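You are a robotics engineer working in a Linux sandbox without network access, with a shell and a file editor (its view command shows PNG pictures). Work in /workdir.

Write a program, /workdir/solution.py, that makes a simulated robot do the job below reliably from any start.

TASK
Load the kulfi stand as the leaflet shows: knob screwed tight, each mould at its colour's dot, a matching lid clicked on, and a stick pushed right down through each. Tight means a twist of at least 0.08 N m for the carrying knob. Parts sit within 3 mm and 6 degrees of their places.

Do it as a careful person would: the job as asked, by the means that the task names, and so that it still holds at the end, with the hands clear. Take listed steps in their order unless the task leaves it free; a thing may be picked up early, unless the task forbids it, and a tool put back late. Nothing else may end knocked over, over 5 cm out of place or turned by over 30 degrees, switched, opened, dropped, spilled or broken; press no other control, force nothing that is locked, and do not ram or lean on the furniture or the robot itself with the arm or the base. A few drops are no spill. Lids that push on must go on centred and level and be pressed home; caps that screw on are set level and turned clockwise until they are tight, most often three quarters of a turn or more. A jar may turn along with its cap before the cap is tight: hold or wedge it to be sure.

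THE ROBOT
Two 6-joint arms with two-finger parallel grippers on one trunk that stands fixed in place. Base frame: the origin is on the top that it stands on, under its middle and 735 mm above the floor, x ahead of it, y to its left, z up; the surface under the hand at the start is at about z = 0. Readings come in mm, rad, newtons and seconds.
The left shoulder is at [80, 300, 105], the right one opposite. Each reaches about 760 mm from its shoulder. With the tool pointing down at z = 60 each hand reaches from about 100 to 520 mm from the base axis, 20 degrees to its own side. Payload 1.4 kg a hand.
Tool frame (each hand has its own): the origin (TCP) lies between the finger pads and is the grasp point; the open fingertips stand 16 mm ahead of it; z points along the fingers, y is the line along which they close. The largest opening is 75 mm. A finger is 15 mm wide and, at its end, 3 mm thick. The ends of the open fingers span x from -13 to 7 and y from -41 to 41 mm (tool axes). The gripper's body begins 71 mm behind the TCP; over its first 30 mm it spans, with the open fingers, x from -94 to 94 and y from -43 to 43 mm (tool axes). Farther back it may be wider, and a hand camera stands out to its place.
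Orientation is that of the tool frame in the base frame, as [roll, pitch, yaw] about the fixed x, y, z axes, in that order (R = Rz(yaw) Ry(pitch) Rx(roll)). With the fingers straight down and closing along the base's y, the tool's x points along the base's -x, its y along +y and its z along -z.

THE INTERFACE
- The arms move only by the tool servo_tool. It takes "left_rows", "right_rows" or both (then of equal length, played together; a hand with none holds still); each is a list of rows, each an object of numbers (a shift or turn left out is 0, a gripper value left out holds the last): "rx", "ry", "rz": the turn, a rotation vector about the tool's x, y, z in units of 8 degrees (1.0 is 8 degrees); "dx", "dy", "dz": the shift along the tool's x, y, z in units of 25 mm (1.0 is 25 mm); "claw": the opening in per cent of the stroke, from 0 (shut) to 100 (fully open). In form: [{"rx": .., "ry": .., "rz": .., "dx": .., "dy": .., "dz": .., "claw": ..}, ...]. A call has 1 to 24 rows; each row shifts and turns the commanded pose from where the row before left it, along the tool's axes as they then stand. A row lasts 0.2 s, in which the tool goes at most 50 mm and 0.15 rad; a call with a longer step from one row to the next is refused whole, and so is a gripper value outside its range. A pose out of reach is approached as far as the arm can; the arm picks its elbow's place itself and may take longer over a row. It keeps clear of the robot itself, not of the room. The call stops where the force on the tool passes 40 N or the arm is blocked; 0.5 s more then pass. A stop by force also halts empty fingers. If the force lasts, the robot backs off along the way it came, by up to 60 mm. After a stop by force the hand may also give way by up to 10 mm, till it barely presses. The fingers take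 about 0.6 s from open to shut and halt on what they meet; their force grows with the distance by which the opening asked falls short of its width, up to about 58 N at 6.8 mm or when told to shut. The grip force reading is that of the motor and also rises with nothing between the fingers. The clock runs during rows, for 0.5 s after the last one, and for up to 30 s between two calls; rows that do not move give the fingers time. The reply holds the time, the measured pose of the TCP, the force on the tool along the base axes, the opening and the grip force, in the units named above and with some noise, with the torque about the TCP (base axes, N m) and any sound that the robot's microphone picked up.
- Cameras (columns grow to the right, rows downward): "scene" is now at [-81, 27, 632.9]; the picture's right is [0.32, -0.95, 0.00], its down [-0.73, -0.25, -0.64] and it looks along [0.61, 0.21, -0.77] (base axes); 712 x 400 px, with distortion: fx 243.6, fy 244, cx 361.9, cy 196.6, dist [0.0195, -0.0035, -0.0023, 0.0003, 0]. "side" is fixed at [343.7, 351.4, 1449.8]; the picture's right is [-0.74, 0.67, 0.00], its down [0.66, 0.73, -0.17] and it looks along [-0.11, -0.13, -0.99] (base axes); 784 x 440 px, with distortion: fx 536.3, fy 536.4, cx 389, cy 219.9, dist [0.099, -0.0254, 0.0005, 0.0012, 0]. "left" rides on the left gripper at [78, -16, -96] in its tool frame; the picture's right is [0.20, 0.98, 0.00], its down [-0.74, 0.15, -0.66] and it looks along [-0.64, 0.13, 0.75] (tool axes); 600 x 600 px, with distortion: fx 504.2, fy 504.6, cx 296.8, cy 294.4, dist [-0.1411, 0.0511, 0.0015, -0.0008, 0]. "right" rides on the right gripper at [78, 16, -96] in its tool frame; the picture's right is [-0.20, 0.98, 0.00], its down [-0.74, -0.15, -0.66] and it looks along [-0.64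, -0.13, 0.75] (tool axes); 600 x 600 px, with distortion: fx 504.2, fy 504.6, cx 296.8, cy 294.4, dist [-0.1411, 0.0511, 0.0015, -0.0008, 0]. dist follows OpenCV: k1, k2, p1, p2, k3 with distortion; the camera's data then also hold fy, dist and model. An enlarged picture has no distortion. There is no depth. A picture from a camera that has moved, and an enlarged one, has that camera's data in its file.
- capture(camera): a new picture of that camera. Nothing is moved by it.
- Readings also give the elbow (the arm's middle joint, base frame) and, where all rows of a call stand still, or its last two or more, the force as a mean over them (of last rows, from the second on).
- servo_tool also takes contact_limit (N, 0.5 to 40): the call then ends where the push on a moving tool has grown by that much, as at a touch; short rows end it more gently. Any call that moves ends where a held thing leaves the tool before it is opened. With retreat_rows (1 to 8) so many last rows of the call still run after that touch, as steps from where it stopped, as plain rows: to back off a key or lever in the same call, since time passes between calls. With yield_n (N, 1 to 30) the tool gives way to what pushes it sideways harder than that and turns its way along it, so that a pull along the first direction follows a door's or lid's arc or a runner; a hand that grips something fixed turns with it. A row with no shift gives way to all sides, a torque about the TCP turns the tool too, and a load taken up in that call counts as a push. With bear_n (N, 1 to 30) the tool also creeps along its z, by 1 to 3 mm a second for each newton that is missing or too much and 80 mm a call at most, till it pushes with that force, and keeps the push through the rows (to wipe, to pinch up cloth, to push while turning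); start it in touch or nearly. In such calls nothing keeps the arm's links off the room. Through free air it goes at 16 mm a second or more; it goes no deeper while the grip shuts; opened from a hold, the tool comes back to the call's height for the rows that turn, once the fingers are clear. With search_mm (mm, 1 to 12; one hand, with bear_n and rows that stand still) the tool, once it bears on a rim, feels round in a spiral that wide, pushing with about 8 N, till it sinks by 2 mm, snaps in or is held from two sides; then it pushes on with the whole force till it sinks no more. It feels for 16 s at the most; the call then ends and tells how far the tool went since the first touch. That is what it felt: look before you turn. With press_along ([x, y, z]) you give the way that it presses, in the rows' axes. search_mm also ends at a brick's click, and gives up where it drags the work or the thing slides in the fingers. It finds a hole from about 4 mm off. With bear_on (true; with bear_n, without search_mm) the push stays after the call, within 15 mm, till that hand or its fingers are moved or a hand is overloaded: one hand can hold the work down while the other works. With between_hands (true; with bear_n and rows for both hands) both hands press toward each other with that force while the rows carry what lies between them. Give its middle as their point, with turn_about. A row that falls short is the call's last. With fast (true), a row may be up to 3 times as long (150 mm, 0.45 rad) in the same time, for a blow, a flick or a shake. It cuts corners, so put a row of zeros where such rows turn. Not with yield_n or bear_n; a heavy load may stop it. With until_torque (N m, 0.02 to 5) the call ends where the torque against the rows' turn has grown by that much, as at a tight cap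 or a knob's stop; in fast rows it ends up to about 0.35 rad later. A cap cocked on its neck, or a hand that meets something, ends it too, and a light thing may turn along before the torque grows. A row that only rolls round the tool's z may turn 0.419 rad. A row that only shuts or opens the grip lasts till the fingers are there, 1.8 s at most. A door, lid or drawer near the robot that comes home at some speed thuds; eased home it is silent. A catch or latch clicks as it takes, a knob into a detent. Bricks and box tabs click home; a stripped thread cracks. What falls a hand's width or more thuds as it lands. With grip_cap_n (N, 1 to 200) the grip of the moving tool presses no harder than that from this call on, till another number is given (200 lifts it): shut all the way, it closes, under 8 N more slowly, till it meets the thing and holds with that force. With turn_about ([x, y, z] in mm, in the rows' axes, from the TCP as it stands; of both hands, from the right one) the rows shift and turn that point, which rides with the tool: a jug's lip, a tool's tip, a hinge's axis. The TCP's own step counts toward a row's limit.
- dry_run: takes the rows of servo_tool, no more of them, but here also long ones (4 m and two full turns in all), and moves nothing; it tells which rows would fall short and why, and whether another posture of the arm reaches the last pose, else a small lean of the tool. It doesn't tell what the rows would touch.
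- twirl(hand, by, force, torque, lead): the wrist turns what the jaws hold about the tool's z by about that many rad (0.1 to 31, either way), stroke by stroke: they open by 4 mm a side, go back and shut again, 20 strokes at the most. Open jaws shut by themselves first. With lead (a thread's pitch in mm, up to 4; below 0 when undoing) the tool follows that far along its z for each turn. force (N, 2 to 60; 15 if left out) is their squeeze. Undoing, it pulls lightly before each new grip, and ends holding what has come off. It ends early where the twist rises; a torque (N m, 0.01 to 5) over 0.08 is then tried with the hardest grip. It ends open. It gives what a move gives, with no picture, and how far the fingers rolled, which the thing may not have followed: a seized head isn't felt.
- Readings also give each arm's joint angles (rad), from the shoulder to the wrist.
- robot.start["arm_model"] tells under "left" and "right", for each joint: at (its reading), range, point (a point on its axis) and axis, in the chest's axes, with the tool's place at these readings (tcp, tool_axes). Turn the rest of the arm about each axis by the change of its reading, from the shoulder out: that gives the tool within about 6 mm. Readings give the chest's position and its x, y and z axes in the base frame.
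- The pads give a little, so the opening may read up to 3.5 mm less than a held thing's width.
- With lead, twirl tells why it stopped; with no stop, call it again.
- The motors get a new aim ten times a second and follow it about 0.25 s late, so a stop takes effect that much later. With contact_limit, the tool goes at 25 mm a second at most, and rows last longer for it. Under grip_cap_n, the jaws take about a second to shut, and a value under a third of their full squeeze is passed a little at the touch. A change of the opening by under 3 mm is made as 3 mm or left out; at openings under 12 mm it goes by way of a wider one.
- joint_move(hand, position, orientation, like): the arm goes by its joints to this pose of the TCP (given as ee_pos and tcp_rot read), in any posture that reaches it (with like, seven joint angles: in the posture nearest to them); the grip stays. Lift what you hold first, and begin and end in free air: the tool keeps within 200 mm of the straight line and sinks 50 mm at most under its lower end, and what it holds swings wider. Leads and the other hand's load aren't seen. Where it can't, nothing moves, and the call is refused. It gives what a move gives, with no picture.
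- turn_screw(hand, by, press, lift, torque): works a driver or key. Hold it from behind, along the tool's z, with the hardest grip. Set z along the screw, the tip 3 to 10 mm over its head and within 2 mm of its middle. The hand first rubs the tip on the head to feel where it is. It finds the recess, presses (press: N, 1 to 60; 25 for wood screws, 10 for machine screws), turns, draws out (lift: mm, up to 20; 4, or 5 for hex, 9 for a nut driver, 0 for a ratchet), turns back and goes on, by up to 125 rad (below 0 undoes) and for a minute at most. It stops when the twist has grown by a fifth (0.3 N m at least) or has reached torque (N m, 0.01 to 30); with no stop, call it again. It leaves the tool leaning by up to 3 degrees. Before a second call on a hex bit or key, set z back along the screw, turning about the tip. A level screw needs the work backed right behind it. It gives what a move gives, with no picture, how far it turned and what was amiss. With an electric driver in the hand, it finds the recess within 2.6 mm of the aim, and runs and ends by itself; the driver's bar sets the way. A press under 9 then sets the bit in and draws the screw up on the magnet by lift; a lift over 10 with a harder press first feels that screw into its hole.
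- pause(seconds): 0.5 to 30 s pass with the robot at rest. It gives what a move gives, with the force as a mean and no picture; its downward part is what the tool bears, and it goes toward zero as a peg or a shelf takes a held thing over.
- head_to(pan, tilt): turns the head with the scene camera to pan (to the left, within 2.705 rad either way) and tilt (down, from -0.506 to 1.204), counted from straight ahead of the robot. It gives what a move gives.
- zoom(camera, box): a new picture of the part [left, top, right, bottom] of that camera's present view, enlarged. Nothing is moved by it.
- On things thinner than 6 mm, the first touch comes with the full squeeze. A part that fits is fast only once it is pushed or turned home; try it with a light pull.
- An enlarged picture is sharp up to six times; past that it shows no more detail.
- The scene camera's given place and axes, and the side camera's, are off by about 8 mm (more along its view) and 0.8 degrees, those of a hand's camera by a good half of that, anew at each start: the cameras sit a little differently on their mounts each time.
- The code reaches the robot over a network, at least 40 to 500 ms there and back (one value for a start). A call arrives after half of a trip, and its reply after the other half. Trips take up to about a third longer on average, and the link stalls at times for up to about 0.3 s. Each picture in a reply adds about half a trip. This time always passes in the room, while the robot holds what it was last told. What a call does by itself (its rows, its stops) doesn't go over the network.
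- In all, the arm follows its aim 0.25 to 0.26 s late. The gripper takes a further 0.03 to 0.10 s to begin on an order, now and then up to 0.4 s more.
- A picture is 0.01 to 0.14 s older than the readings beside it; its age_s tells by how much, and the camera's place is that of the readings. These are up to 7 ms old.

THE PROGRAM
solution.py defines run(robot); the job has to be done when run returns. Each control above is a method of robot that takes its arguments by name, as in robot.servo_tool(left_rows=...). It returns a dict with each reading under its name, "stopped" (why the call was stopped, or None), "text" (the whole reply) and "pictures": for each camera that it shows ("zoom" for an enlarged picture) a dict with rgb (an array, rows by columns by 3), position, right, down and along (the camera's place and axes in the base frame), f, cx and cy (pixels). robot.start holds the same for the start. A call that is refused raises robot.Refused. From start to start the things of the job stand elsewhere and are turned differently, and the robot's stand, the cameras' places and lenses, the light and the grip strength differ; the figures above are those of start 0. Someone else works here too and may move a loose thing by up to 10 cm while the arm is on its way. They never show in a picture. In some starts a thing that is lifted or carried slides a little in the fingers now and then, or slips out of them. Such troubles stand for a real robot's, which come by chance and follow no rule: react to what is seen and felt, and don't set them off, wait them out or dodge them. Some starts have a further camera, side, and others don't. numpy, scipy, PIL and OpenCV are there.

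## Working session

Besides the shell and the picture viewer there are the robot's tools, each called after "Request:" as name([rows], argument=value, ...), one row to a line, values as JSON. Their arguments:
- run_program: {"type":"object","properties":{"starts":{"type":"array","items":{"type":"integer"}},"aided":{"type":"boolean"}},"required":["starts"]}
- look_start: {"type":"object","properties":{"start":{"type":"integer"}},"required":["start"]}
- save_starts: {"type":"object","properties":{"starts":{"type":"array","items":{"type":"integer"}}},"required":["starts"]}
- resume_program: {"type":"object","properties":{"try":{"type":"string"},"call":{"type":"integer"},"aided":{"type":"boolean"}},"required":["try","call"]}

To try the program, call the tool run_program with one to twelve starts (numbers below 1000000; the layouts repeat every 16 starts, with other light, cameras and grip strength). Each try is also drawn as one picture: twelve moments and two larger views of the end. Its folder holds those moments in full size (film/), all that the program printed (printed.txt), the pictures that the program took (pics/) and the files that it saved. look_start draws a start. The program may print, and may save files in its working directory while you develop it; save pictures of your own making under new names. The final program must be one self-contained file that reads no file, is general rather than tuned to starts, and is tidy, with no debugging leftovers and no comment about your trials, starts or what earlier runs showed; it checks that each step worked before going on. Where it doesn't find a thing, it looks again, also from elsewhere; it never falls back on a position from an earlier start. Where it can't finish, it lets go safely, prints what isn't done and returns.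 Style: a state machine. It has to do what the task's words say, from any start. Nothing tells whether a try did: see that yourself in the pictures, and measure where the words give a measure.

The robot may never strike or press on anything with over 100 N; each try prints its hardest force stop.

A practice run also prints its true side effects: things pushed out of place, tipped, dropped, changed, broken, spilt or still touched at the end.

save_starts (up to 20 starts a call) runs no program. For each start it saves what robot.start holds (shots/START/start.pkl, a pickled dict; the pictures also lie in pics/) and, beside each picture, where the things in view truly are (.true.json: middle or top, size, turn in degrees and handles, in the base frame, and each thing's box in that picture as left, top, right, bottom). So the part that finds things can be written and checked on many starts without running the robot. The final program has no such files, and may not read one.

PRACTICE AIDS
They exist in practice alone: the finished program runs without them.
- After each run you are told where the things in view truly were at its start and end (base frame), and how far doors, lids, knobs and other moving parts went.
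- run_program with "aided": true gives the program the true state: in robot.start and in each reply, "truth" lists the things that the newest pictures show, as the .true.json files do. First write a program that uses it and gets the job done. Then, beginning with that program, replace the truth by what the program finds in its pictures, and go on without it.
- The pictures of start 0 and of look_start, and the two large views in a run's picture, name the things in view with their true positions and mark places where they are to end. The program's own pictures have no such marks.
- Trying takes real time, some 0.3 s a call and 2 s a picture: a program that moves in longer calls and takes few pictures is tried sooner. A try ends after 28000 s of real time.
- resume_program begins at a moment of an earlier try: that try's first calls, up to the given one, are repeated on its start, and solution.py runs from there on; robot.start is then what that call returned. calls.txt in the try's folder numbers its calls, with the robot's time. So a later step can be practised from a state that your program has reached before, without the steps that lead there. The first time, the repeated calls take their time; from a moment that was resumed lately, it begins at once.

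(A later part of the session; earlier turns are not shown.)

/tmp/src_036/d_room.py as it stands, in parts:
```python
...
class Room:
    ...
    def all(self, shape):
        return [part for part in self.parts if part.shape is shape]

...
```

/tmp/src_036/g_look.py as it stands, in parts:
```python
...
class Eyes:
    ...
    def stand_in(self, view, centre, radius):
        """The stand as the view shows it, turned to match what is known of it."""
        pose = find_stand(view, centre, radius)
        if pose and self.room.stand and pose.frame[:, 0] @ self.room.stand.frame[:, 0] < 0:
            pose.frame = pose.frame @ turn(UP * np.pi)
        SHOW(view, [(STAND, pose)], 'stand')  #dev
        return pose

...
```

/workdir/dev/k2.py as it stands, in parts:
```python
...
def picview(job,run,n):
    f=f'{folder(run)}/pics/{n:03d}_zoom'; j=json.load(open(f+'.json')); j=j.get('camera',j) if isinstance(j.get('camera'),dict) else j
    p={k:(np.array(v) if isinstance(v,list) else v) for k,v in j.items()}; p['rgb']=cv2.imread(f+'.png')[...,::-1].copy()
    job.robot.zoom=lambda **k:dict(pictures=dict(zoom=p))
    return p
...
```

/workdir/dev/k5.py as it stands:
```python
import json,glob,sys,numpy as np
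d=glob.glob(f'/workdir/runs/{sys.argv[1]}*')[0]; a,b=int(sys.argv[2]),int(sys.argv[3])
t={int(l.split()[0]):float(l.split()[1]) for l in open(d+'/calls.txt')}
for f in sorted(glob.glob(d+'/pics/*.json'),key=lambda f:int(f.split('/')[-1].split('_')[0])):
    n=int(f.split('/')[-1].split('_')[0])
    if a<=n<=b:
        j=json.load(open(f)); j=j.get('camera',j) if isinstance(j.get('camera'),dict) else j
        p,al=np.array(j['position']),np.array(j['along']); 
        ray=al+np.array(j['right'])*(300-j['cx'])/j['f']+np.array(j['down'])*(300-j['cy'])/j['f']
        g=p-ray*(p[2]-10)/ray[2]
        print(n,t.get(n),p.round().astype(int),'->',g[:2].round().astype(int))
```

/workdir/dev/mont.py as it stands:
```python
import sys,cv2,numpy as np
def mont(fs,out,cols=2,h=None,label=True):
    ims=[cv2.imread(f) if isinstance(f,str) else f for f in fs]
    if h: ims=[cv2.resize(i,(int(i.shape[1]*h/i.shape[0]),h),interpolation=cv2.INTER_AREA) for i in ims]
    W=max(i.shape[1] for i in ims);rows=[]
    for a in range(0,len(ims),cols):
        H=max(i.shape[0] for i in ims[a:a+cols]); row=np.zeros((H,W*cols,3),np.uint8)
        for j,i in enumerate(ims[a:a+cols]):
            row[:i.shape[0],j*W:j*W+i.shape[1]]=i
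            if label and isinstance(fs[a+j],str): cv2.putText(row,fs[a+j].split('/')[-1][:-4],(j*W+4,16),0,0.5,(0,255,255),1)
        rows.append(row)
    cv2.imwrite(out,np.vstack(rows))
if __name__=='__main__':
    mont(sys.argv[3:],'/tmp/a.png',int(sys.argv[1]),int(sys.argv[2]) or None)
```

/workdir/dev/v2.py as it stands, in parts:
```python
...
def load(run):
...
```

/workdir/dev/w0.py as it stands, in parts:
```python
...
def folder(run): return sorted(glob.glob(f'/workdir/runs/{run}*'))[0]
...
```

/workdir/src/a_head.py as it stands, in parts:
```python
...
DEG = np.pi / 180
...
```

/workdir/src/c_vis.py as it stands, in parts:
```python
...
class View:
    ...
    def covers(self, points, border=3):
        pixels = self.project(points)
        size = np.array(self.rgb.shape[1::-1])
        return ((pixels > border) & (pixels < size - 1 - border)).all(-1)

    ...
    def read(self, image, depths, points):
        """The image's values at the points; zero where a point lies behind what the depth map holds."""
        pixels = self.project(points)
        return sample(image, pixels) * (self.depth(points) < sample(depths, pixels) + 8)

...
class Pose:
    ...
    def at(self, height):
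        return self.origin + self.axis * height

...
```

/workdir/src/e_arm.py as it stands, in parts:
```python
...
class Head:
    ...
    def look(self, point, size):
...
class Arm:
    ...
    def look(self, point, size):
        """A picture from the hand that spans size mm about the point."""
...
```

View /tmp/a.png

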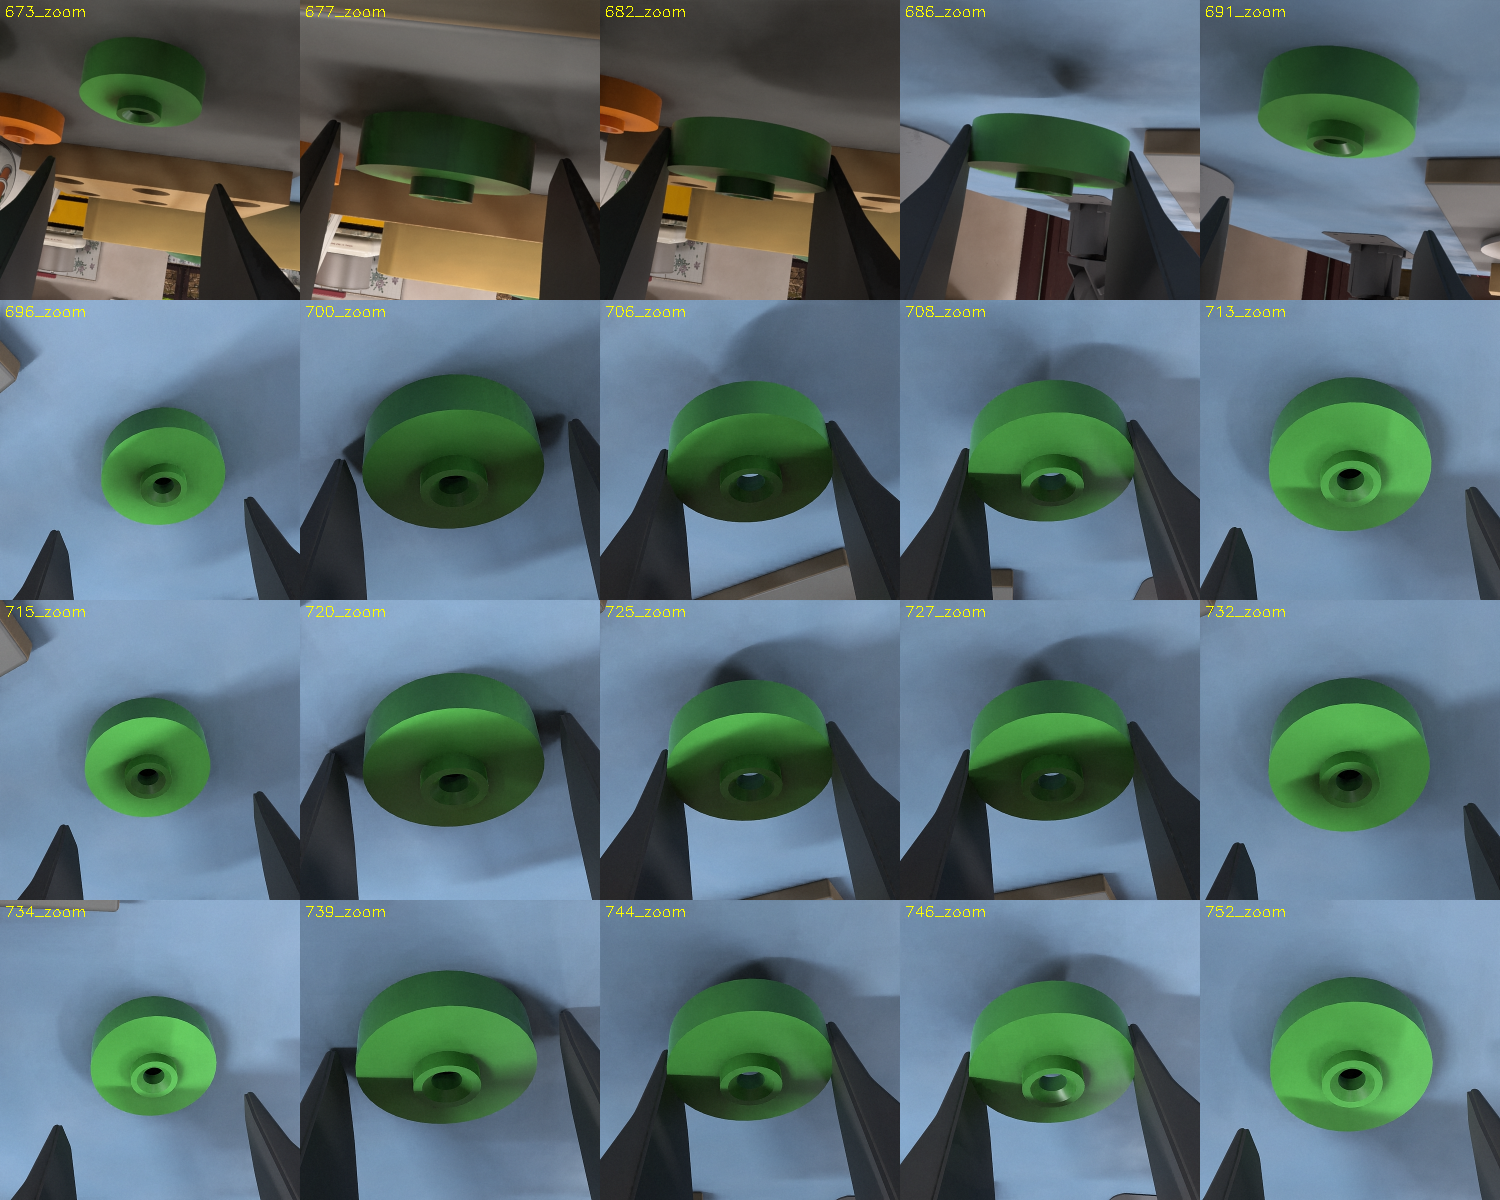

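```bash
cd /workdir; sed -n '84,127p;157,400p' src/g_look.py
```

```text
    def audit(self, views):
        """Measure the topmost part at each place of the stand, and look for the next one in its seat."""
        room = self.room
        for ring in range(POST + 1):
            shapes = (KNOB,) if ring == POST else (MOULD, LID, STICK)
            stack = [part for shape in shapes if (part := room.in_ring(shape, ring))]
            if stack:
                self.reassess(views, stack[-1])
            for shape in shapes[len(stack):][:1]:
                if all(part.done for part in stack) and self.missing(shape) > 0:
                    colour = STAND.COLOURS[ring] if shape.colour == "any" else shape.colour
                    self.look_in_seat(views, Part(shape, colour, room.seat(shape, ring), ring))

    def look_in_seat(self, views, part):
        """Admit a part that has fallen into its place, or part of the way."""
        seat = part.pose
        for rise in range(0, 30 if part.shape is not STICK else 90, 4):
            part.pose = seat.raised(rise)
            found = [pose for view in views if (pose := self.witness(view, part))]
            if len(found) > 1 and (part.shape is not STICK or any(self.shows_end(view, found[0]) for view in views)):
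                part.pose = max(found, key=lambda pose: pose.support)
                return self.admit(part)

    def reassess(self, views, part):
        """Measure a part in the stand; it is lost if the views should show it and don't."""
        spread = (2, 1.5, 1 * DEG) if part.done else (4, 5, 4 * DEG)
        views = [view for view in views if self.in_sight(view, part, 0.6)]
        found = [pose for view in views if (pose := self.measure(view, part, 5, spread))]
        if found:
            fits = [Part(part.shape, part.colour, aligned(pose, part.pose.frame), part.ring) for pose in found]
            best = max(fits, key=lambda fit: (self.room.sits(fit, 1), fit.pose.support))
            LOG('audit', str(part), len(found), self.room.offset(best))  #dev
            if not (part.done and self.room.sits(best, 2)):
                part.pose, part.done = best.pose, False
            if self.room.offset(part)[0] > 9:
                part.ring, part.home = None, False
        elif len(views) > 1 and not part.done:
            part.lose()

    def cover(self, shape, pose, *ignore):
        """What hides a part; one that stands as high as the boards may be in a holder."""
        racked = shape in (MOULD, STICK) and abs(pose.origin[2] - BOARD) < 6 and lean(pose.axis) < 10 * DEG
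        return self.room.cover(*ignore, below=HOLDER if racked else -np.inf)

    def review(self, view, shapes, radius):
        """Measure the loose parts that the view should show, and return those that it does."""
        seen = []
        for part in self.room.parts:
            if part.shape in shapes and part.ring is None and not part.lost and self.in_sight(view, part):
                pose = self.measure(view, part, radius, self.resting(part, 10))
                part.lost = pose is None
                if pose:
                    part.pose = pose
                    seen.append(part)
        return seen

    @staticmethod
    def resting(part, level):
        """How far a resting part may be from where it is thought to be, for a fit."""
        if part.shape is STICK:
            return level, 1.5, 1.5 * DEG
        return level, level, (1.5 if lean(part.pose.axis) < 7 * DEG else 4) * DEG

    @staticmethod
    def colour(view, shape, pose):
        skin = pose.world(shape.skin)
        skin = skin[view.shows(skin)]
        names = FLAVOURS if shape.colour == "any" else [shape.colour]
        shares = {name: view.paint(name, skin).sum() / max(len(skin), 1) for name in names}
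        best = max(shares, key=shares.get)
        return best if shares[best] > 0.3 else None

    def shows_end(self, view, pose, *ignore):
        """Whether a stick ends where it should; the edges of other wooden things run on."""
        points, tangents = visible_outline(view, STICK, pose, self.cover(STICK, pose, *ignore))
        edges = view.nearest_edges(view.project(points), view.normals(points, tangents), np.ones(len(points)))[1]
        heights = pose.local(points)[:, 2]
        return any(end.sum() > 5 and edges[end].mean() > 0.7 for end in (heights < 2.4, heights > STICK.height - 2.4))

    def missing(self, shape):
        return COUNTS[shape] - sum(not part.lost for part in self.room.all(shape))

    def overview(self):
        """Pictures of the whole table from the head."""
        return [self.head.look(np.array([270.0, y, 40]), 360) for y in (-330, -110, 110, 340)]

    def explained(self, view, shape):
        """The pixels that known parts of this shape's sort of colour take up."""
        mask = np.zeros(view.rgb.shape[:2], np.float32)
        for part in self.room.parts:
            hull = part.pose.world(part.shape.hull)
            if not part.lost and part.shape.colour == shape.colour and view.covers(hull).any():
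                cv2.fillConvexPoly(mask, cv2.convexHull(view.project(hull).clip(-2000, 2000).astype(np.int32)), 1)
        return mask

    def unexplained(self, view, shape, colour, near=None):
        """The pixels that have this colour in full, and that no known part accounts for.

        Given a point that it is near, wood counts only where it is as thin as a stick.
        """
        mask = view.mask(f"full {colour}" if shape.colour == "any" else colour)
        if shape is STICK and near is not None:
            width = int(15 * view.focal / max(view.depth(near), 80)) + 1
            mask = cv2.morphologyEx(mask, cv2.MORPH_TOPHAT, np.ones((width, width))) * (1 - view.mask("full orange"))
        return mask * (1 - self.explained(view, shape))

    def resting_leads(self, views, shape, usual):
        """The likeliest poses of unknown parts that rest on a level top, each with the view that shows it best."""
        cells = np.stack(np.meshgrid(np.arange(40, 500, 2.5), np.arange(-520, 620, 2.5), [0.0]), -1).reshape(-1, 3)
        cells, leads = cells[self.room.fence(cells) > -5], []
        if shape is STICK and not usual:
            cells = cells[self.room.distance(cells + 20 * UP, [STAND, *self.room.parts]) < 0]
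        masks = [self.unexplained(view, shape, shape.colour) for view in views]
        steep = [np.flatnonzero(view.covers(cells + 25 * UP, -60) & (unit(view.eye - cells)[:, 2] > 0.5))
                 for view in views]
        for frame, height in resting_ways(shape, usual) if len(cells) else ():
            origin = UP * height - frame @ shape.middle
            places, hidden = cells + origin, self.cover(shape, Pose(origin, frame))
            scores = np.zeros((len(views), len(places)))
            for score, view, mask, shown in zip(scores, views, masks, steep):
                if len(shown):
                    score[shown] = scan(view, mask, shape, frame, places[shown], hidden)
            total = np.sort(scores, 0)[-3:].clip(0).sum(0) * (scores.max(0) > 0.26)
            for _ in range(16 if usual else 5):
                best = total.argmax()
                if total[best] > 0:
                    leads.append((total[best], Pose(places[best], frame), views[scores[:, best].argmax()]))
                    total[np.linalg.norm(places - places[best], axis=1) < 9 + shape.radius / 2] = 0
        for _, guess, view in sorted(leads, key=lambda lead: -lead[0])[:40]:
            spread = (2, 1.5, 1.5 * DEG) if shape is STICK and not fallen(guess) else (8, 6, (2 if usual else 12) * DEG)
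            if not self.taken(view, shape, guess):
                pose = best_fit(view, shape, guess, spread, self.cover(shape, guess))
                if pose.support > 0.5:
                    yield pose, view, spread

    def stray_leads(self, views, shape, colour, centre):
        """Poses at any lean and height near the centre, where a part would fill unexplained colour in the views."""
        cells = np.vstack([grid_around(centre * [1, 1, 0] + UP * z, 130, 4.0) for z in range(4, 170, 4)])
        solid, maps, votes = self.room.distance(cells, beyond=2.0) < 1, [], []
        views = [view for view in views if view.covers(cells[::50]).mean() > 0.2]
        for view in views:
            sign = self.unexplained(view, shape, colour, centre) + view.mask(colour) - 1
            maps.append((sign, view.depth_map(cells, solid, 4.0)))
            blur = view.focal / view.depth(centre) * shape.radius / 3
            votes.append(view.read(cv2.GaussianBlur(sign + sign.clip(0), (0, 0), blur), maps[-1][1], cells))
        total = np.sum(votes, 0) * (np.sum(np.array(votes) > 0.3, 0) > 1) * (self.room.fence(cells) > 0)
        cells, leads = cells[np.argsort(-total)[:min(400, (total > 0).sum())]], []
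        points = (shape.hull - shape.middle)[::len(shape.hull) // 23] * 0.9

        def filling(middles, frame):
            score, spots = 0, middles[..., None, :] + points @ frame.T
            for view, (sign, depths) in zip(views, maps):
                facing = abs(unit(view.eye - centre) @ frame[:, 2])
                area = np.pi * shape.radius * facing + 2 * shape.height * np.sqrt(1 - facing ** 2)
                score += area * view.read(sign, depths, spots).mean(-1)
            return score * (spots[..., 2].min(-1) > -4)

        for axis in directions(800 if shape is STICK else 160) if len(cells) else ():
            if axis[2] > 0 or shape is not STICK:
                frame = swing(UP, axis)
                scores = filling(cells, frame)
                leads.append((scores.max(), Pose(cells[scores.argmax()] - frame @ shape.middle, frame)))
        spread, hidden = (8, 8, 15 * DEG), self.room.cover()
        guesses = [guess for score, guess in sorted(leads, key=lambda lead: -lead[0])[:8] if score > 0]
        for shift in (-8, -4, 4, 8) * (shape is STICK):
            guesses += [Pose(guess.at(shift), guess.frame) for guess in guesses[:2]]
        if shape is not STICK:
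            guesses += [flipped(shape, guess) for guess in guesses[:4]]
        poses = [fit(views, shape, guess, spread, hidden, (5, 4, 3, 2.5, 1.8, 1.2, 0.8, 0.6)) for guess in guesses]
        poses.sort(key=lambda pose: -filling(pose.world(shape.middle), pose.frame) * (pose.support + (shape is STICK)))
        for pose in poses[:4]:
            hull = pose.world(shape.hull)
            if pose.support > 0.25 and min(hull[:, 2].min() - BOARD, self.room.distance(hull).min()) < 15:
                yield pose, max(views, key=lambda view: len(visible_outline(view, shape, pose, hidden)[0])), spread

    def witness(self, view, part):
        """The part's pose as the view shows it, if enough of it is in view and near its place."""
        shape, pose = part.shape, part.pose
        shown = visible_outline(view, shape, pose, self.cover(shape, pose))[0]
        if len(shown) < 0.45 * len(shape.outline(pose.local(view.eye))[0]):
            return None
        found = self.measure(view, part, 5, (2, 1.5, 1 * DEG))
        if not found or np.linalg.norm(found.world(shape.middle) - pose.world(shape.middle)) > 8:
            return None
        if shape is STICK:
            core = view.project(found.at(np.c_[10:111:10]))
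            if fallen(found) and sample(self.unexplained(view, shape, "wood", found.origin), core).mean() > 0.55:
                return found
            if found.support <= 0.72 or sample(self.explained(view, shape), core[4:]).mean() >= 0.55:
                return None
        return found if found.support > 0.62 else None

    def discover(self, shape, leads, views, needed=2):
        """Add the leads that are borne out from enough places; returns where others may lie."""
        hints = []
        while self.missing(shape) > 0 and (lead := next(leads, None)):
            pose, view, spread = lead
            part = Part(shape, self.colour(view, shape, pose), pose)
            if not part.colour or self.taken(view, shape, pose):
                continue
            witnesses = {other: found for other in views if (found := self.witness(other, part))}
            count = len({tuple(np.round(other.eye / 20)) for other in witnesses})
            ends = (self.shows_end(other, found) for other, found in witnesses.items())
            if shape is STICK and not (fallen(pose) and count > 2 or any(ends)):
                continue
            SHOW(view, [(shape, pose)], f'discover {part} {count}', self.cover(shape, pose))  #dev
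            if count >= needed:
                part.pose = fit(witnesses, shape, pose, spread, self.cover(shape, pose), (2.5, 1.8, 1.2, 0.8, 0.6))
                self.admit(part)
            elif count and all(gap(hint, pose.world(shape.middle)) > 25 for hint in hints):
                hints.append(pose.world(shape.middle))
        return hints

    def census(self, views, others=(), centre=None):
        """Add the missing parts that the views show, however they rest; returns places worth a look."""
        everything, hints = [*views, *others], {}
        for shape in COUNTS:
            missing = np.inf
            while self.missing(shape) < missing:        # each find makes room for fainter leads
                missing = self.missing(shape)
                hints[shape] = self.discover(shape, self.resting_leads(views, shape, usual=True), everything)
        for shape in COUNTS if centre is not None else ():
            for colour in self.lacking(shape):
                hints[shape] += self.discover(shape, self.stray_leads(everything, shape, colour, centre), everything)
        for shape in COUNTS:
            hints[shape] += self.discover(shape, self.resting_leads(views, shape, usual=False), everything)
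        return [place for shape in COUNTS if self.missing(shape) > 0 for place in hints[shape]] + self.glimpses(views)

    def lacking(self, shape):
        """The colours in which a part of this shape is missing."""
        colours = FLAVOURS if shape.colour == "any" else [shape.colour]
        found = [part.colour for part in self.room.all(shape) if not part.lost]
        return [colour for colour in colours if found.count(colour) < COUNTS[shape] / len(colours)]

    def glimpses(self, views):
        """Places where the views show some of the colour of a missing lid or mould."""
        cells, room = self.room.cells() + 20 * UP, self.room
        if self.missing(LID) <= 0 and self.missing(MOULD) <= 0:
            return []
        seen = sum(cv2.erode(sample(self.unexplained(view, LID, "any"), view.project(cells)), np.ones((4, 4)))
                   * (unit(view.eye - cells)[..., 2] > 0.5) for view in views)
        seen *= (room.fence(cells) > 15) & (room.distance(cells, room.holders) > 12)
        count, _, stats, centres = cv2.connectedComponentsWithStats((seen > 0.5).astype(np.uint8))
        largest = sorted(range(1, count), key=lambda i: -stats[i, cv2.CC_STAT_AREA])[:3]
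        return [cells[int(centres[i, 1]), int(centres[i, 0])] for i in largest]

    def complete(self):
        return all(self.missing(shape) <= 0 for shape in COUNTS)

    def taken(self, view, shape, pose):
        """Whether known parts fill this place, or cover it in the view."""
        core = np.array([pose.at(shape.height * share) for share in (0.35, 0.5, 0.75)])
        if self.room.distance(core, self.room.holders).min() < min(shape.radius - 4, 3):
            return True
        return self.room.cover()(pose.world(shape.skin), view.eye).mean() > 0.5

    def admit(self, found):
        """Take a newly found part for a lost one of its kind, or add it."""
        alike = [part for part in self.room.all(found.shape) if part.colour == found.colour]
        lost = [part for part in alike if part.lost]
        if lost:
            part = min(lost, key=lambda part: gap(part.pose.origin, found.pose.origin))
            part.pose, part.ring, part.lost, part.done = found.pose, found.ring, False, False
        elif len(alike) < (2 if found.colour in FLAVOURS else COUNTS[found.shape]):
            self.room.parts.append(found)

    def vantage(self, arm, point, azimuth, tilt=15 * DEG, height=175.0, askance=False):
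        """Bring the hand camera to a new place where it sees the point well, from about this direction.

        With askance the point may lie at the picture's side, as those near the arm's foot must.
        The fingers stay above any part that is not found yet; only the right hand comes near the sticks.
        """
        turns, tilts, rolls, rays, heights, sides = (a.ravel() for a in np.meshgrid(
            np.arange(-120, 121, 15) * DEG, np.arange(-10, 46, 5) * DEG, np.array([0, 14]) * DEG,
            np.array([16, 21, 27, 34]) * DEG, height + np.array([-70, -35, 0, 20, 45]),
            [-0.4, -0.2, 0.0, 0.2, 0.4] if askance else [0.0]))
        outward = np.cross(unit((point - arm.chain.base) * [1, 1, 0]), UP)
        frames = turn(np.outer(rolls, outward)) @ tool_frame(azimuth + turns, tilts)
        lens, aside = frames @ arm.mount.origin, sides - arm.mount.origin[1] / 200
        sights = np.einsum("nij,nj->ni", frames, np.column_stack([-np.sin(rays), aside, np.cos(rays)]))
        tcp = point - lens + sights * ((heights + lens[:, 2] - point[2]) / sights[:, 2])[:, None]
        q, slack = arm.postures(tcp, frames)
        cost = (np.abs(turns) + 2 * (np.abs(tilts - tilt) + rolls + np.abs(rays - 21 * DEG))) / DEG
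        cost += np.abs(heights - height) / 2 + 300 * np.abs(sides)
        cost += 90 * (np.linalg.norm(tcp + lens - Pose(*arm.pose).world(arm.mount.origin), axis=1) < 30)
        unseen = [shape.height for shape in COUNTS
                  if self.missing(shape) > 0 and (shape is not STICK or arm.hand == "right")]
        able = np.flatnonzero((slack > 0.06) & (heights > BOARD + max(unseen, default=0) + 35) & (sights[:, 2] < -0.3))
```

```bash
cd /workdir; STOP=fetch python3 build.py; F=runs/040_start216/film; python3 dev/mont.py 2 500 $F/07_1654s.png $F/08_2257s.png $F/09_2633s.png $F/10_3076s.png; sed -n '/^class Chain/,$p' src/b_kin.py
```

```text
2525 lines
class Chain:
    """The six joints of an arm as turns about z, y, y, y, x and z from a square posture."""

    JOINTS = [0, 1, 3, 4, 5, 6]
    SQUARE = np.array([0, 0, 1, 1, 1, 0]) * np.pi / 2
    AXES = np.eye(3)[[2, 1, 1, 1, 0, 2]]
    TOOL = np.diag([-1.0, 1.0, -1.0])

    def __init__(self, model, chest):
        points = np.array(model["point"])[self.JOINTS] + chest
        axes = unit(np.array(model["axis"])[self.JOINTS])
        tcp = np.array(model["tcp"]) + chest
        for i, change in enumerate(self.SQUARE - np.array(model["at"])[self.JOINTS]):
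            rotation = turn(axes[i] * change)
            tcp = rotation @ (tcp - points[i]) + points[i]
            points[i + 1:] = (points[i + 1:] - points[i]) @ rotation.T + points[i]
            axes[i + 1:] = axes[i + 1:] @ rotation.T
        self.signs = np.sign((axes * self.AXES).sum(1))
        limits = self.angles(np.array(model["range"]).T)
        self.low, self.high = limits.min(0), limits.max(0)
        self.base = points[0] * [1, 1, 0]
        wrist = np.array([points[5, 0], self.base[1], points[4, 2]])
        self.hand = self.TOOL @ (tcp - wrist)
        # The joints in the arm's plane, as complex numbers: outward + 1j * upward.
        plane = [complex(p[0] - self.base[0], p[2]) for p in (*points[1:4], wrist)]
        self.shoulder, self.links = plane[0], np.diff(plane)

    def angles(self, readings):
        return (np.asarray(readings)[..., self.JOINTS] - self.SQUARE) * self.signs

    def forward(self, q):
        """The TCP and tool axes for one posture or an array of postures."""
        q = np.asarray(q)
        frame = np.eye(3)
        for axis, angle in zip((0, 1, 4, 5), (q[..., 0], q[..., 1:4].sum(-1), q[..., 4], q[..., 5])):
            frame = frame @ turn(angle[..., None] * self.AXES[axis])
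        frame = frame @ self.TOOL
        return self.joints(q)[..., 3, :] + frame @ self.hand, frame

    def joints(self, q):
        """Shoulder, elbow, the wrist's two joints, and the far end of the wrist's motor."""
        links = np.r_[self.links, 55.0] * np.exp(-1j * np.cumsum(q[..., 1:4], -1)[..., [0, 1, 2, 2]])
        plane = self.shoulder + np.cumsum(np.concatenate([0 * links[..., :1], links], -1), -1)
        return self.base + heading(q[..., :1]) * plane.real[..., None] + UP * plane.imag[..., None]

    def inverse(self, tcp, frame):
        """The elbow-up posture for each pose; NaN where the arm is too short."""
        wrist = tcp - frame @ self.hand - self.base
        yaw = np.arctan2(wrist[..., 1], wrist[..., 0])
        m = turn(-yaw[..., None] * UP) @ frame @ self.TOOL
        pitch = np.arctan2(m[..., 0, 2], m[..., 2, 2])
        reach = (np.hypot(wrist[..., 0], wrist[..., 1]) + 1j * wrist[..., 2]
                 - self.links[2] * np.exp(-1j * pitch) - self.shoulder)
        upper, fore = np.abs(self.links[:2])
        with np.errstate(invalid="ignore"):
            bend = np.arccos((np.abs(reach) ** 2 - upper ** 2 - fore ** 2) / (2 * upper * fore))
        elbow = bend + np.angle(self.links[1] / self.links[0])
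        shoulder = np.angle((self.links[0] + self.links[1] * np.exp(-1j * elbow)) * reach.conj())
        return np.stack([yaw, shoulder, elbow, pitch - shoulder - elbow,
                         np.arcsin(np.clip(-m[..., 1, 2], -1, 1)),
                         np.arctan2(m[..., 1, 0], m[..., 1, 1])], -1)

    def slack(self, q):
        """How far each posture is from the nearest joint limit; negative beyond it."""
        return np.nan_to_num(np.minimum(q - self.low, self.high - q), nan=-9).min(-1)
```

View /tmp/a.png

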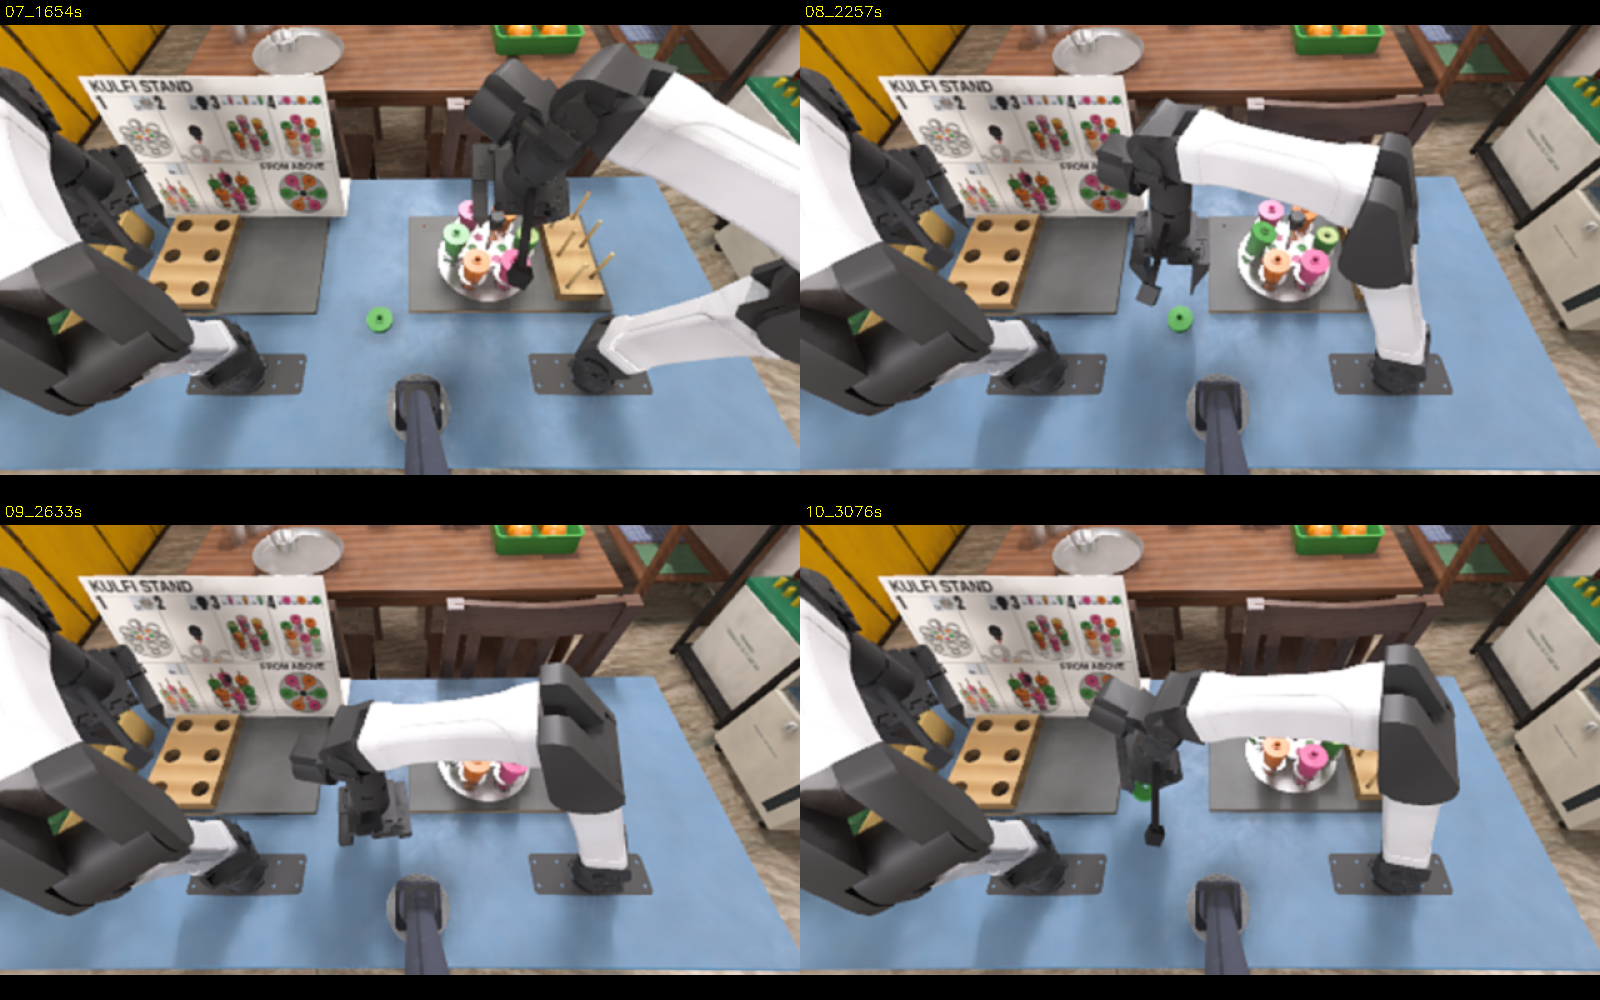

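Request:
run_program(starts=[216], aided=true)

```text
start 216: the program ran to its end; ended at 114 s after 83 calls; force stops 0; side effects: none; picture: runs/041_start216/film.png
truly, at the start (base frame, mm): pista kulfi mould middle [284.0, 495.0, 57.0], turned -90.0 degrees; bamboo stick middle [208.0, -285.0, 70.0], turned -90.0 degrees; mango kulfi mould middle [209.0, 414.0, 57.0], turned -90.0 degrees; bamboo stick middle [278.0, -285.0, 70.0], turned -90.0 degrees; rose kulfi mould middle [359.0, 496.0, 57.0], turned -90.0 degrees; bamboo stick middle [348.0, -285.0, 70.0], turned -90.0 degrees; pista kulfi mould middle [359.0, 416.0, 57.0], turned -90.0 degrees; bamboo stick middle [228.0, -335.0, 70.0], turned -90.0 degrees; mango kulfi mould middle [209.0, 494.0, 57.0], turned -90.0 degrees; bamboo stick middle [298.0, -335.0, 70.0], turned -90.0 degrees; rose kulfi mould middle [284.0, 415.0, 57.0], turned -90.0 degrees; bamboo stick middle [368.0, -335.0, 70.0], turned -90.0 degrees; carrying knob middle [373.0, -20.0, 29.0], turned -90.0 degrees; mould lid middle [293.0, 211.0, 21.0], turned 173.0 degrees; mould lid middle [364.0, 326.0, 21.0], turned -90.0 degrees; mould lid middle [163.0, 338.0, 19.0], turned -71.0 degrees
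truly, at the end (base frame, mm): pista kulfi mould middle [284.0, 495.0, 57.0], turned -90.0 degrees; bamboo stick middle [208.0, -285.0, 70.0], turned -90.0 degrees; mango kulfi mould middle [209.0, 414.0, 57.0], turned -90.0 degrees; bamboo stick middle [278.0, -285.0, 70.0], turned -90.0 degrees; rose kulfi mould middle [359.0, 496.0, 57.0], turned -90.0 degrees; bamboo stick middle [348.0, -285.0, 70.0], turned -90.0 degrees; pista kulfi mould middle [359.0, 416.0, 57.0], turned -90.0 degrees; bamboo stick middle [228.0, -335.0, 70.0], turned -90.0 degrees; mango kulfi mould middle [209.0, 494.0, 57.0], turned -90.0 degrees; bamboo stick middle [298.0, -335.0, 70.0], turned -90.0 degrees; rose kulfi mould middle [284.0, 415.0, 57.0], turned -90.0 degrees; bamboo stick middle [368.0, -335.0, 70.0], turned -90.0 degrees; carrying knob middle [373.0, -20.0, 29.0], turned -90.0 degrees; mould lid middle [293.0, 211.0, 21.0], turned 173.0 degrees; mould lid middle [364.0, 326.0, 21.0], turned -90.0 degrees; mould lid middle [163.0, 338.0, 19.0], turned -71.0 degrees
```

```bash
cd /workdir; cat > dev/k6.py <<'EOF'
exec(open('/workdir/dev/k2.py').read().split("if __name__")[0])
job=at('041_start216',83); run='040_start216'; room=job.room
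def cam(n):
    j=json.load(open(f'{folder(run)}/pics/{n:03d}_zoom.json')); return j.get('camera',j) if isinstance(j.get('camera'),dict) else j
ns=sorted(int(os.path.basename(f).split('_')[0]) for f in glob.glob(folder(run)+'/pics/*zoom.json'))
def view(n,hand=None):
    p=picview(job,run,n)
    if p['position'][2]>600: return job.eyes.head.look(np.array([200.,0,0]),100)
    return getattr(job,hand).look(np.array([200.,0,0]),100)
if __name__=='__main__':
  ims=[]
  for n in ns:
    if n>780 and cam(n)['position'][2]>600:
        v=view(n)
        if not v.covers(room.stand.origin[None],20).all(): continue
        pose=job.eyes.stand_in(v,room.stand.origin,130)
        print(n,pose and (pose.origin.round(),round(np.arctan2(pose.frame[1,0],pose.frame[0,0])/DEG),round(pose.support,2)),end=' | ')
EOF
python3 dev/k6.py; grep -n "def stand_in" -A22 src/g_look.py; sed -n '/def recover/,$p' src/z_job.py
```

```text
794 (array([ 286., -141.,   63.]), 29, 0.49) | 1141 (array([ 286., -141.,   63.]), 29, 0.46) | 1238 (array([ 286., -141.,   63.]), 29, 0.45) | 1316 (array([ 286., -141.,   63.]), 29, 0.44) | 1372 (array([ 286., -141.,   63.]), 29, 0.44) | 1430 (array([ 286., -141.,   63.]), 30, 0.43) | 1534 (array([ 286., -141.,   63.]), 30, 0.43) | 1578 None | 1598 None | 1642 (array([ 286., -141.,   63.]), 30, 0.43) | 1708 None | 1833 (array([ 286., -141.,   63.]), 29, 0.44) | 1961 (array([ 286., -141.,   63.]), 29, 0.44) | 2040 (array([ 286., -141.,   63.]), 29, 0.45) | 2168 (array([ 286., -141.,   63.]), 29, 0.44) | 2204 None | 2208 None | 2306 None | 2370 None | 2481 None | 2524 None | 2568 None | 32:    def stand_in(self, view, centre, radius):
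33-        """The stand as the view shows it, turned to match what is known of it."""
34-        pose = find_stand(view, centre, radius)
35-        if pose and self.room.stand and pose.frame[:, 0] @ self.room.stand.frame[:, 0] < 0:
36-            pose.frame = pose.frame @ turn(UP * np.pi)
37-        SHOW(view, [(STAND, pose)], 'stand')  #dev
38-        return pose
39-
40-    def register(self, arm, point, size=170):
41-        """Measure the stand with all that is fitted in it from where the hand is now; returns the view.
42-
43-        The joints have some play, so only what one picture shows is exactly placed against each other.
44-        The parts have some play in the stand too, so each is then fitted by itself.
45-        """
46-        room, view = self.room, arm.look(point, size)
47-        things = [(STAND, STAND, room.stand)] + [(part, part.shape, part.pose) for part in room.parts if part.done]
48-        lines = {thing: visible_outline(view, shape, pose, room.cover(thing)) for thing, shape, pose in things}
49-        pieces = {thing: Lines([line], line[0].mean(0)) for thing, line in lines.items() if len(line[0]) > 20}
50-        sizes = np.array([len(piece.points) for piece in pieces.values()])
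51-        best = 0.0, None, None
52-        for yaw in (0, -4, 4, -8, 8, -12, -16, -20, -25):
53-            if best[0] < (0.55 if abs(yaw) < 5 else 0.45):
54-                rotation = turn(UP * yaw * DEG)
    def recover(self):
        """Get the hands clear, and make sure of what they hold and of the stand."""
        for arm in self.arms:
            self.hands.get_clear(arm)
        for arm in self.arms:
            try:
                if arm.load:
                    self.hands.inspect(arm)
            except Trouble:
                self.park(arm.other)
                self.hands.abandon(arm, self.free_spot())
        for arm in self.arms:
            self.park(arm)
        self.eyes.relocate()
        return self.check

    def search(self):
        """Look for missing parts with the head, and then from near by, at the likeliest places first."""
        eyes, room = self.eyes, self.room
        for arm in self.arms:
            self.park(arm)
        overview = eyes.overview()
        last = [part.pose.world(part.shape.middle) * [1, 1, 0] + 25 * UP for part in room.parts if part.lost]
        tour = [np.array([x, y, 25.0]) for x in (160, 320) for y in range(-450, 481, 155)]
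        kin = [part.pose.origin for part in room.parts if eyes.missing(part.shape) > 0]
        tour.sort(key=lambda place: min((gap(place, other) for other in last or kin), default=0))
        places, visited = self.hints[:3] + eyes.census(overview)[:3] + last + tour, []
        self.hints = []
        while places and not eyes.complete():
            place = places.pop(0)
            if all(gap(place, other) > 30 for other in visited):
                visited.append(place)
                arm = self.right if place[1] < 60 else self.left
                self.park(arm.other)
                ahead = np.arctan2(*(place - arm.chain.base)[1::-1])
                views = [arm.look(place, 300) for side in (-45, 0, 45)
                         if eyes.vantage(arm, place, ahead + side * DEG, askance=True)]
                places[:0] = eyes.census(views, overview, place)[:1] if views else []
        if not any(part.done for part in room.parts):
            room.note_fixtures()
        TRUTH(self)  #dev
        if not eyes.complete() and self.part is None and self.troubles > 1:
            return self.finish
        return self.choose

    def finish(self):
        """Put down what is held, and draw the hands clear."""
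        for arm in self.arms:
            self.hands.get_clear(arm)
            if arm.load:
                self.hands.abandon(arm, self.free_spot())
            self.park(arm)
        return self.report

    def report(self):
        """Tell what is not done."""
        left = {shape.name: count - sum(part.done for part in self.room.all(shape)) for shape, count in COUNTS.items()}
        undone = ", ".join(f"{count} x {name}" for name, count in left.items() if count)
        print(f"Not done: {undone}." if undone else "The kulfi stand is loaded.")
        return None


def run(robot):
    Job(robot).run()
```

```bash
cd /workdir; python3 dev/k5.py 040_start216 2160 2215 | awk '{printf "%s | ", $0} NR%3==0{print ""}'; P=runs/040_start216/pics; python3 dev/mont.py 6 250 $(ls $P/*zoom.png | awk -F/ '{split($NF,a,"_"); if (a[1]>=2168 && a[1]<=2210) print}' | head -24)
```

```text
2160 2930.4 [113  33 156] -> [165  82] | 2165 2935.2 [114  34 167] -> [156  74] | 2168 2938.8 [-85   0 623] -> [184 -94] | 
2170 2941.3 [ 124 -119  273] -> [ 558 -184] | 2172 2943.0 [ 141 -217  270] -> [545  -3] | 2174 2945.1 [ 209 -287  268] -> [433 157] | 
2177 2947.9 [ 78 -41  76] -> [196 125] | 2181 2953.2 [ 78 -33  32] -> [151  69] | 2184 2955.1 [ 77 -36  62] -> [225 174] | 
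2186 2957.5 [108 -54  56] -> [195 182] | 2191 2964.2 [109 -56  69] -> [159  85] | 2194 2968.8 [105  56 171] -> [158  75] | 
2198 2972.5 [106  53 136] -> [160  70] | 2204 2979.6 [-85   0 623] -> [184 -94] | 2206 2981.3 [ 122 -120  271] -> [ 550 -178] | 
2208 2984.8 [-85   0 623] -> [184 -94] | 2210 2988.3 [ 140 -124  271] -> [ 572 -219] | 2212 2992.2 [ 154 -224  272] -> [573 -37] | 
2214 2993.9 [ 214 -298  268] -> [473 122] | 
```

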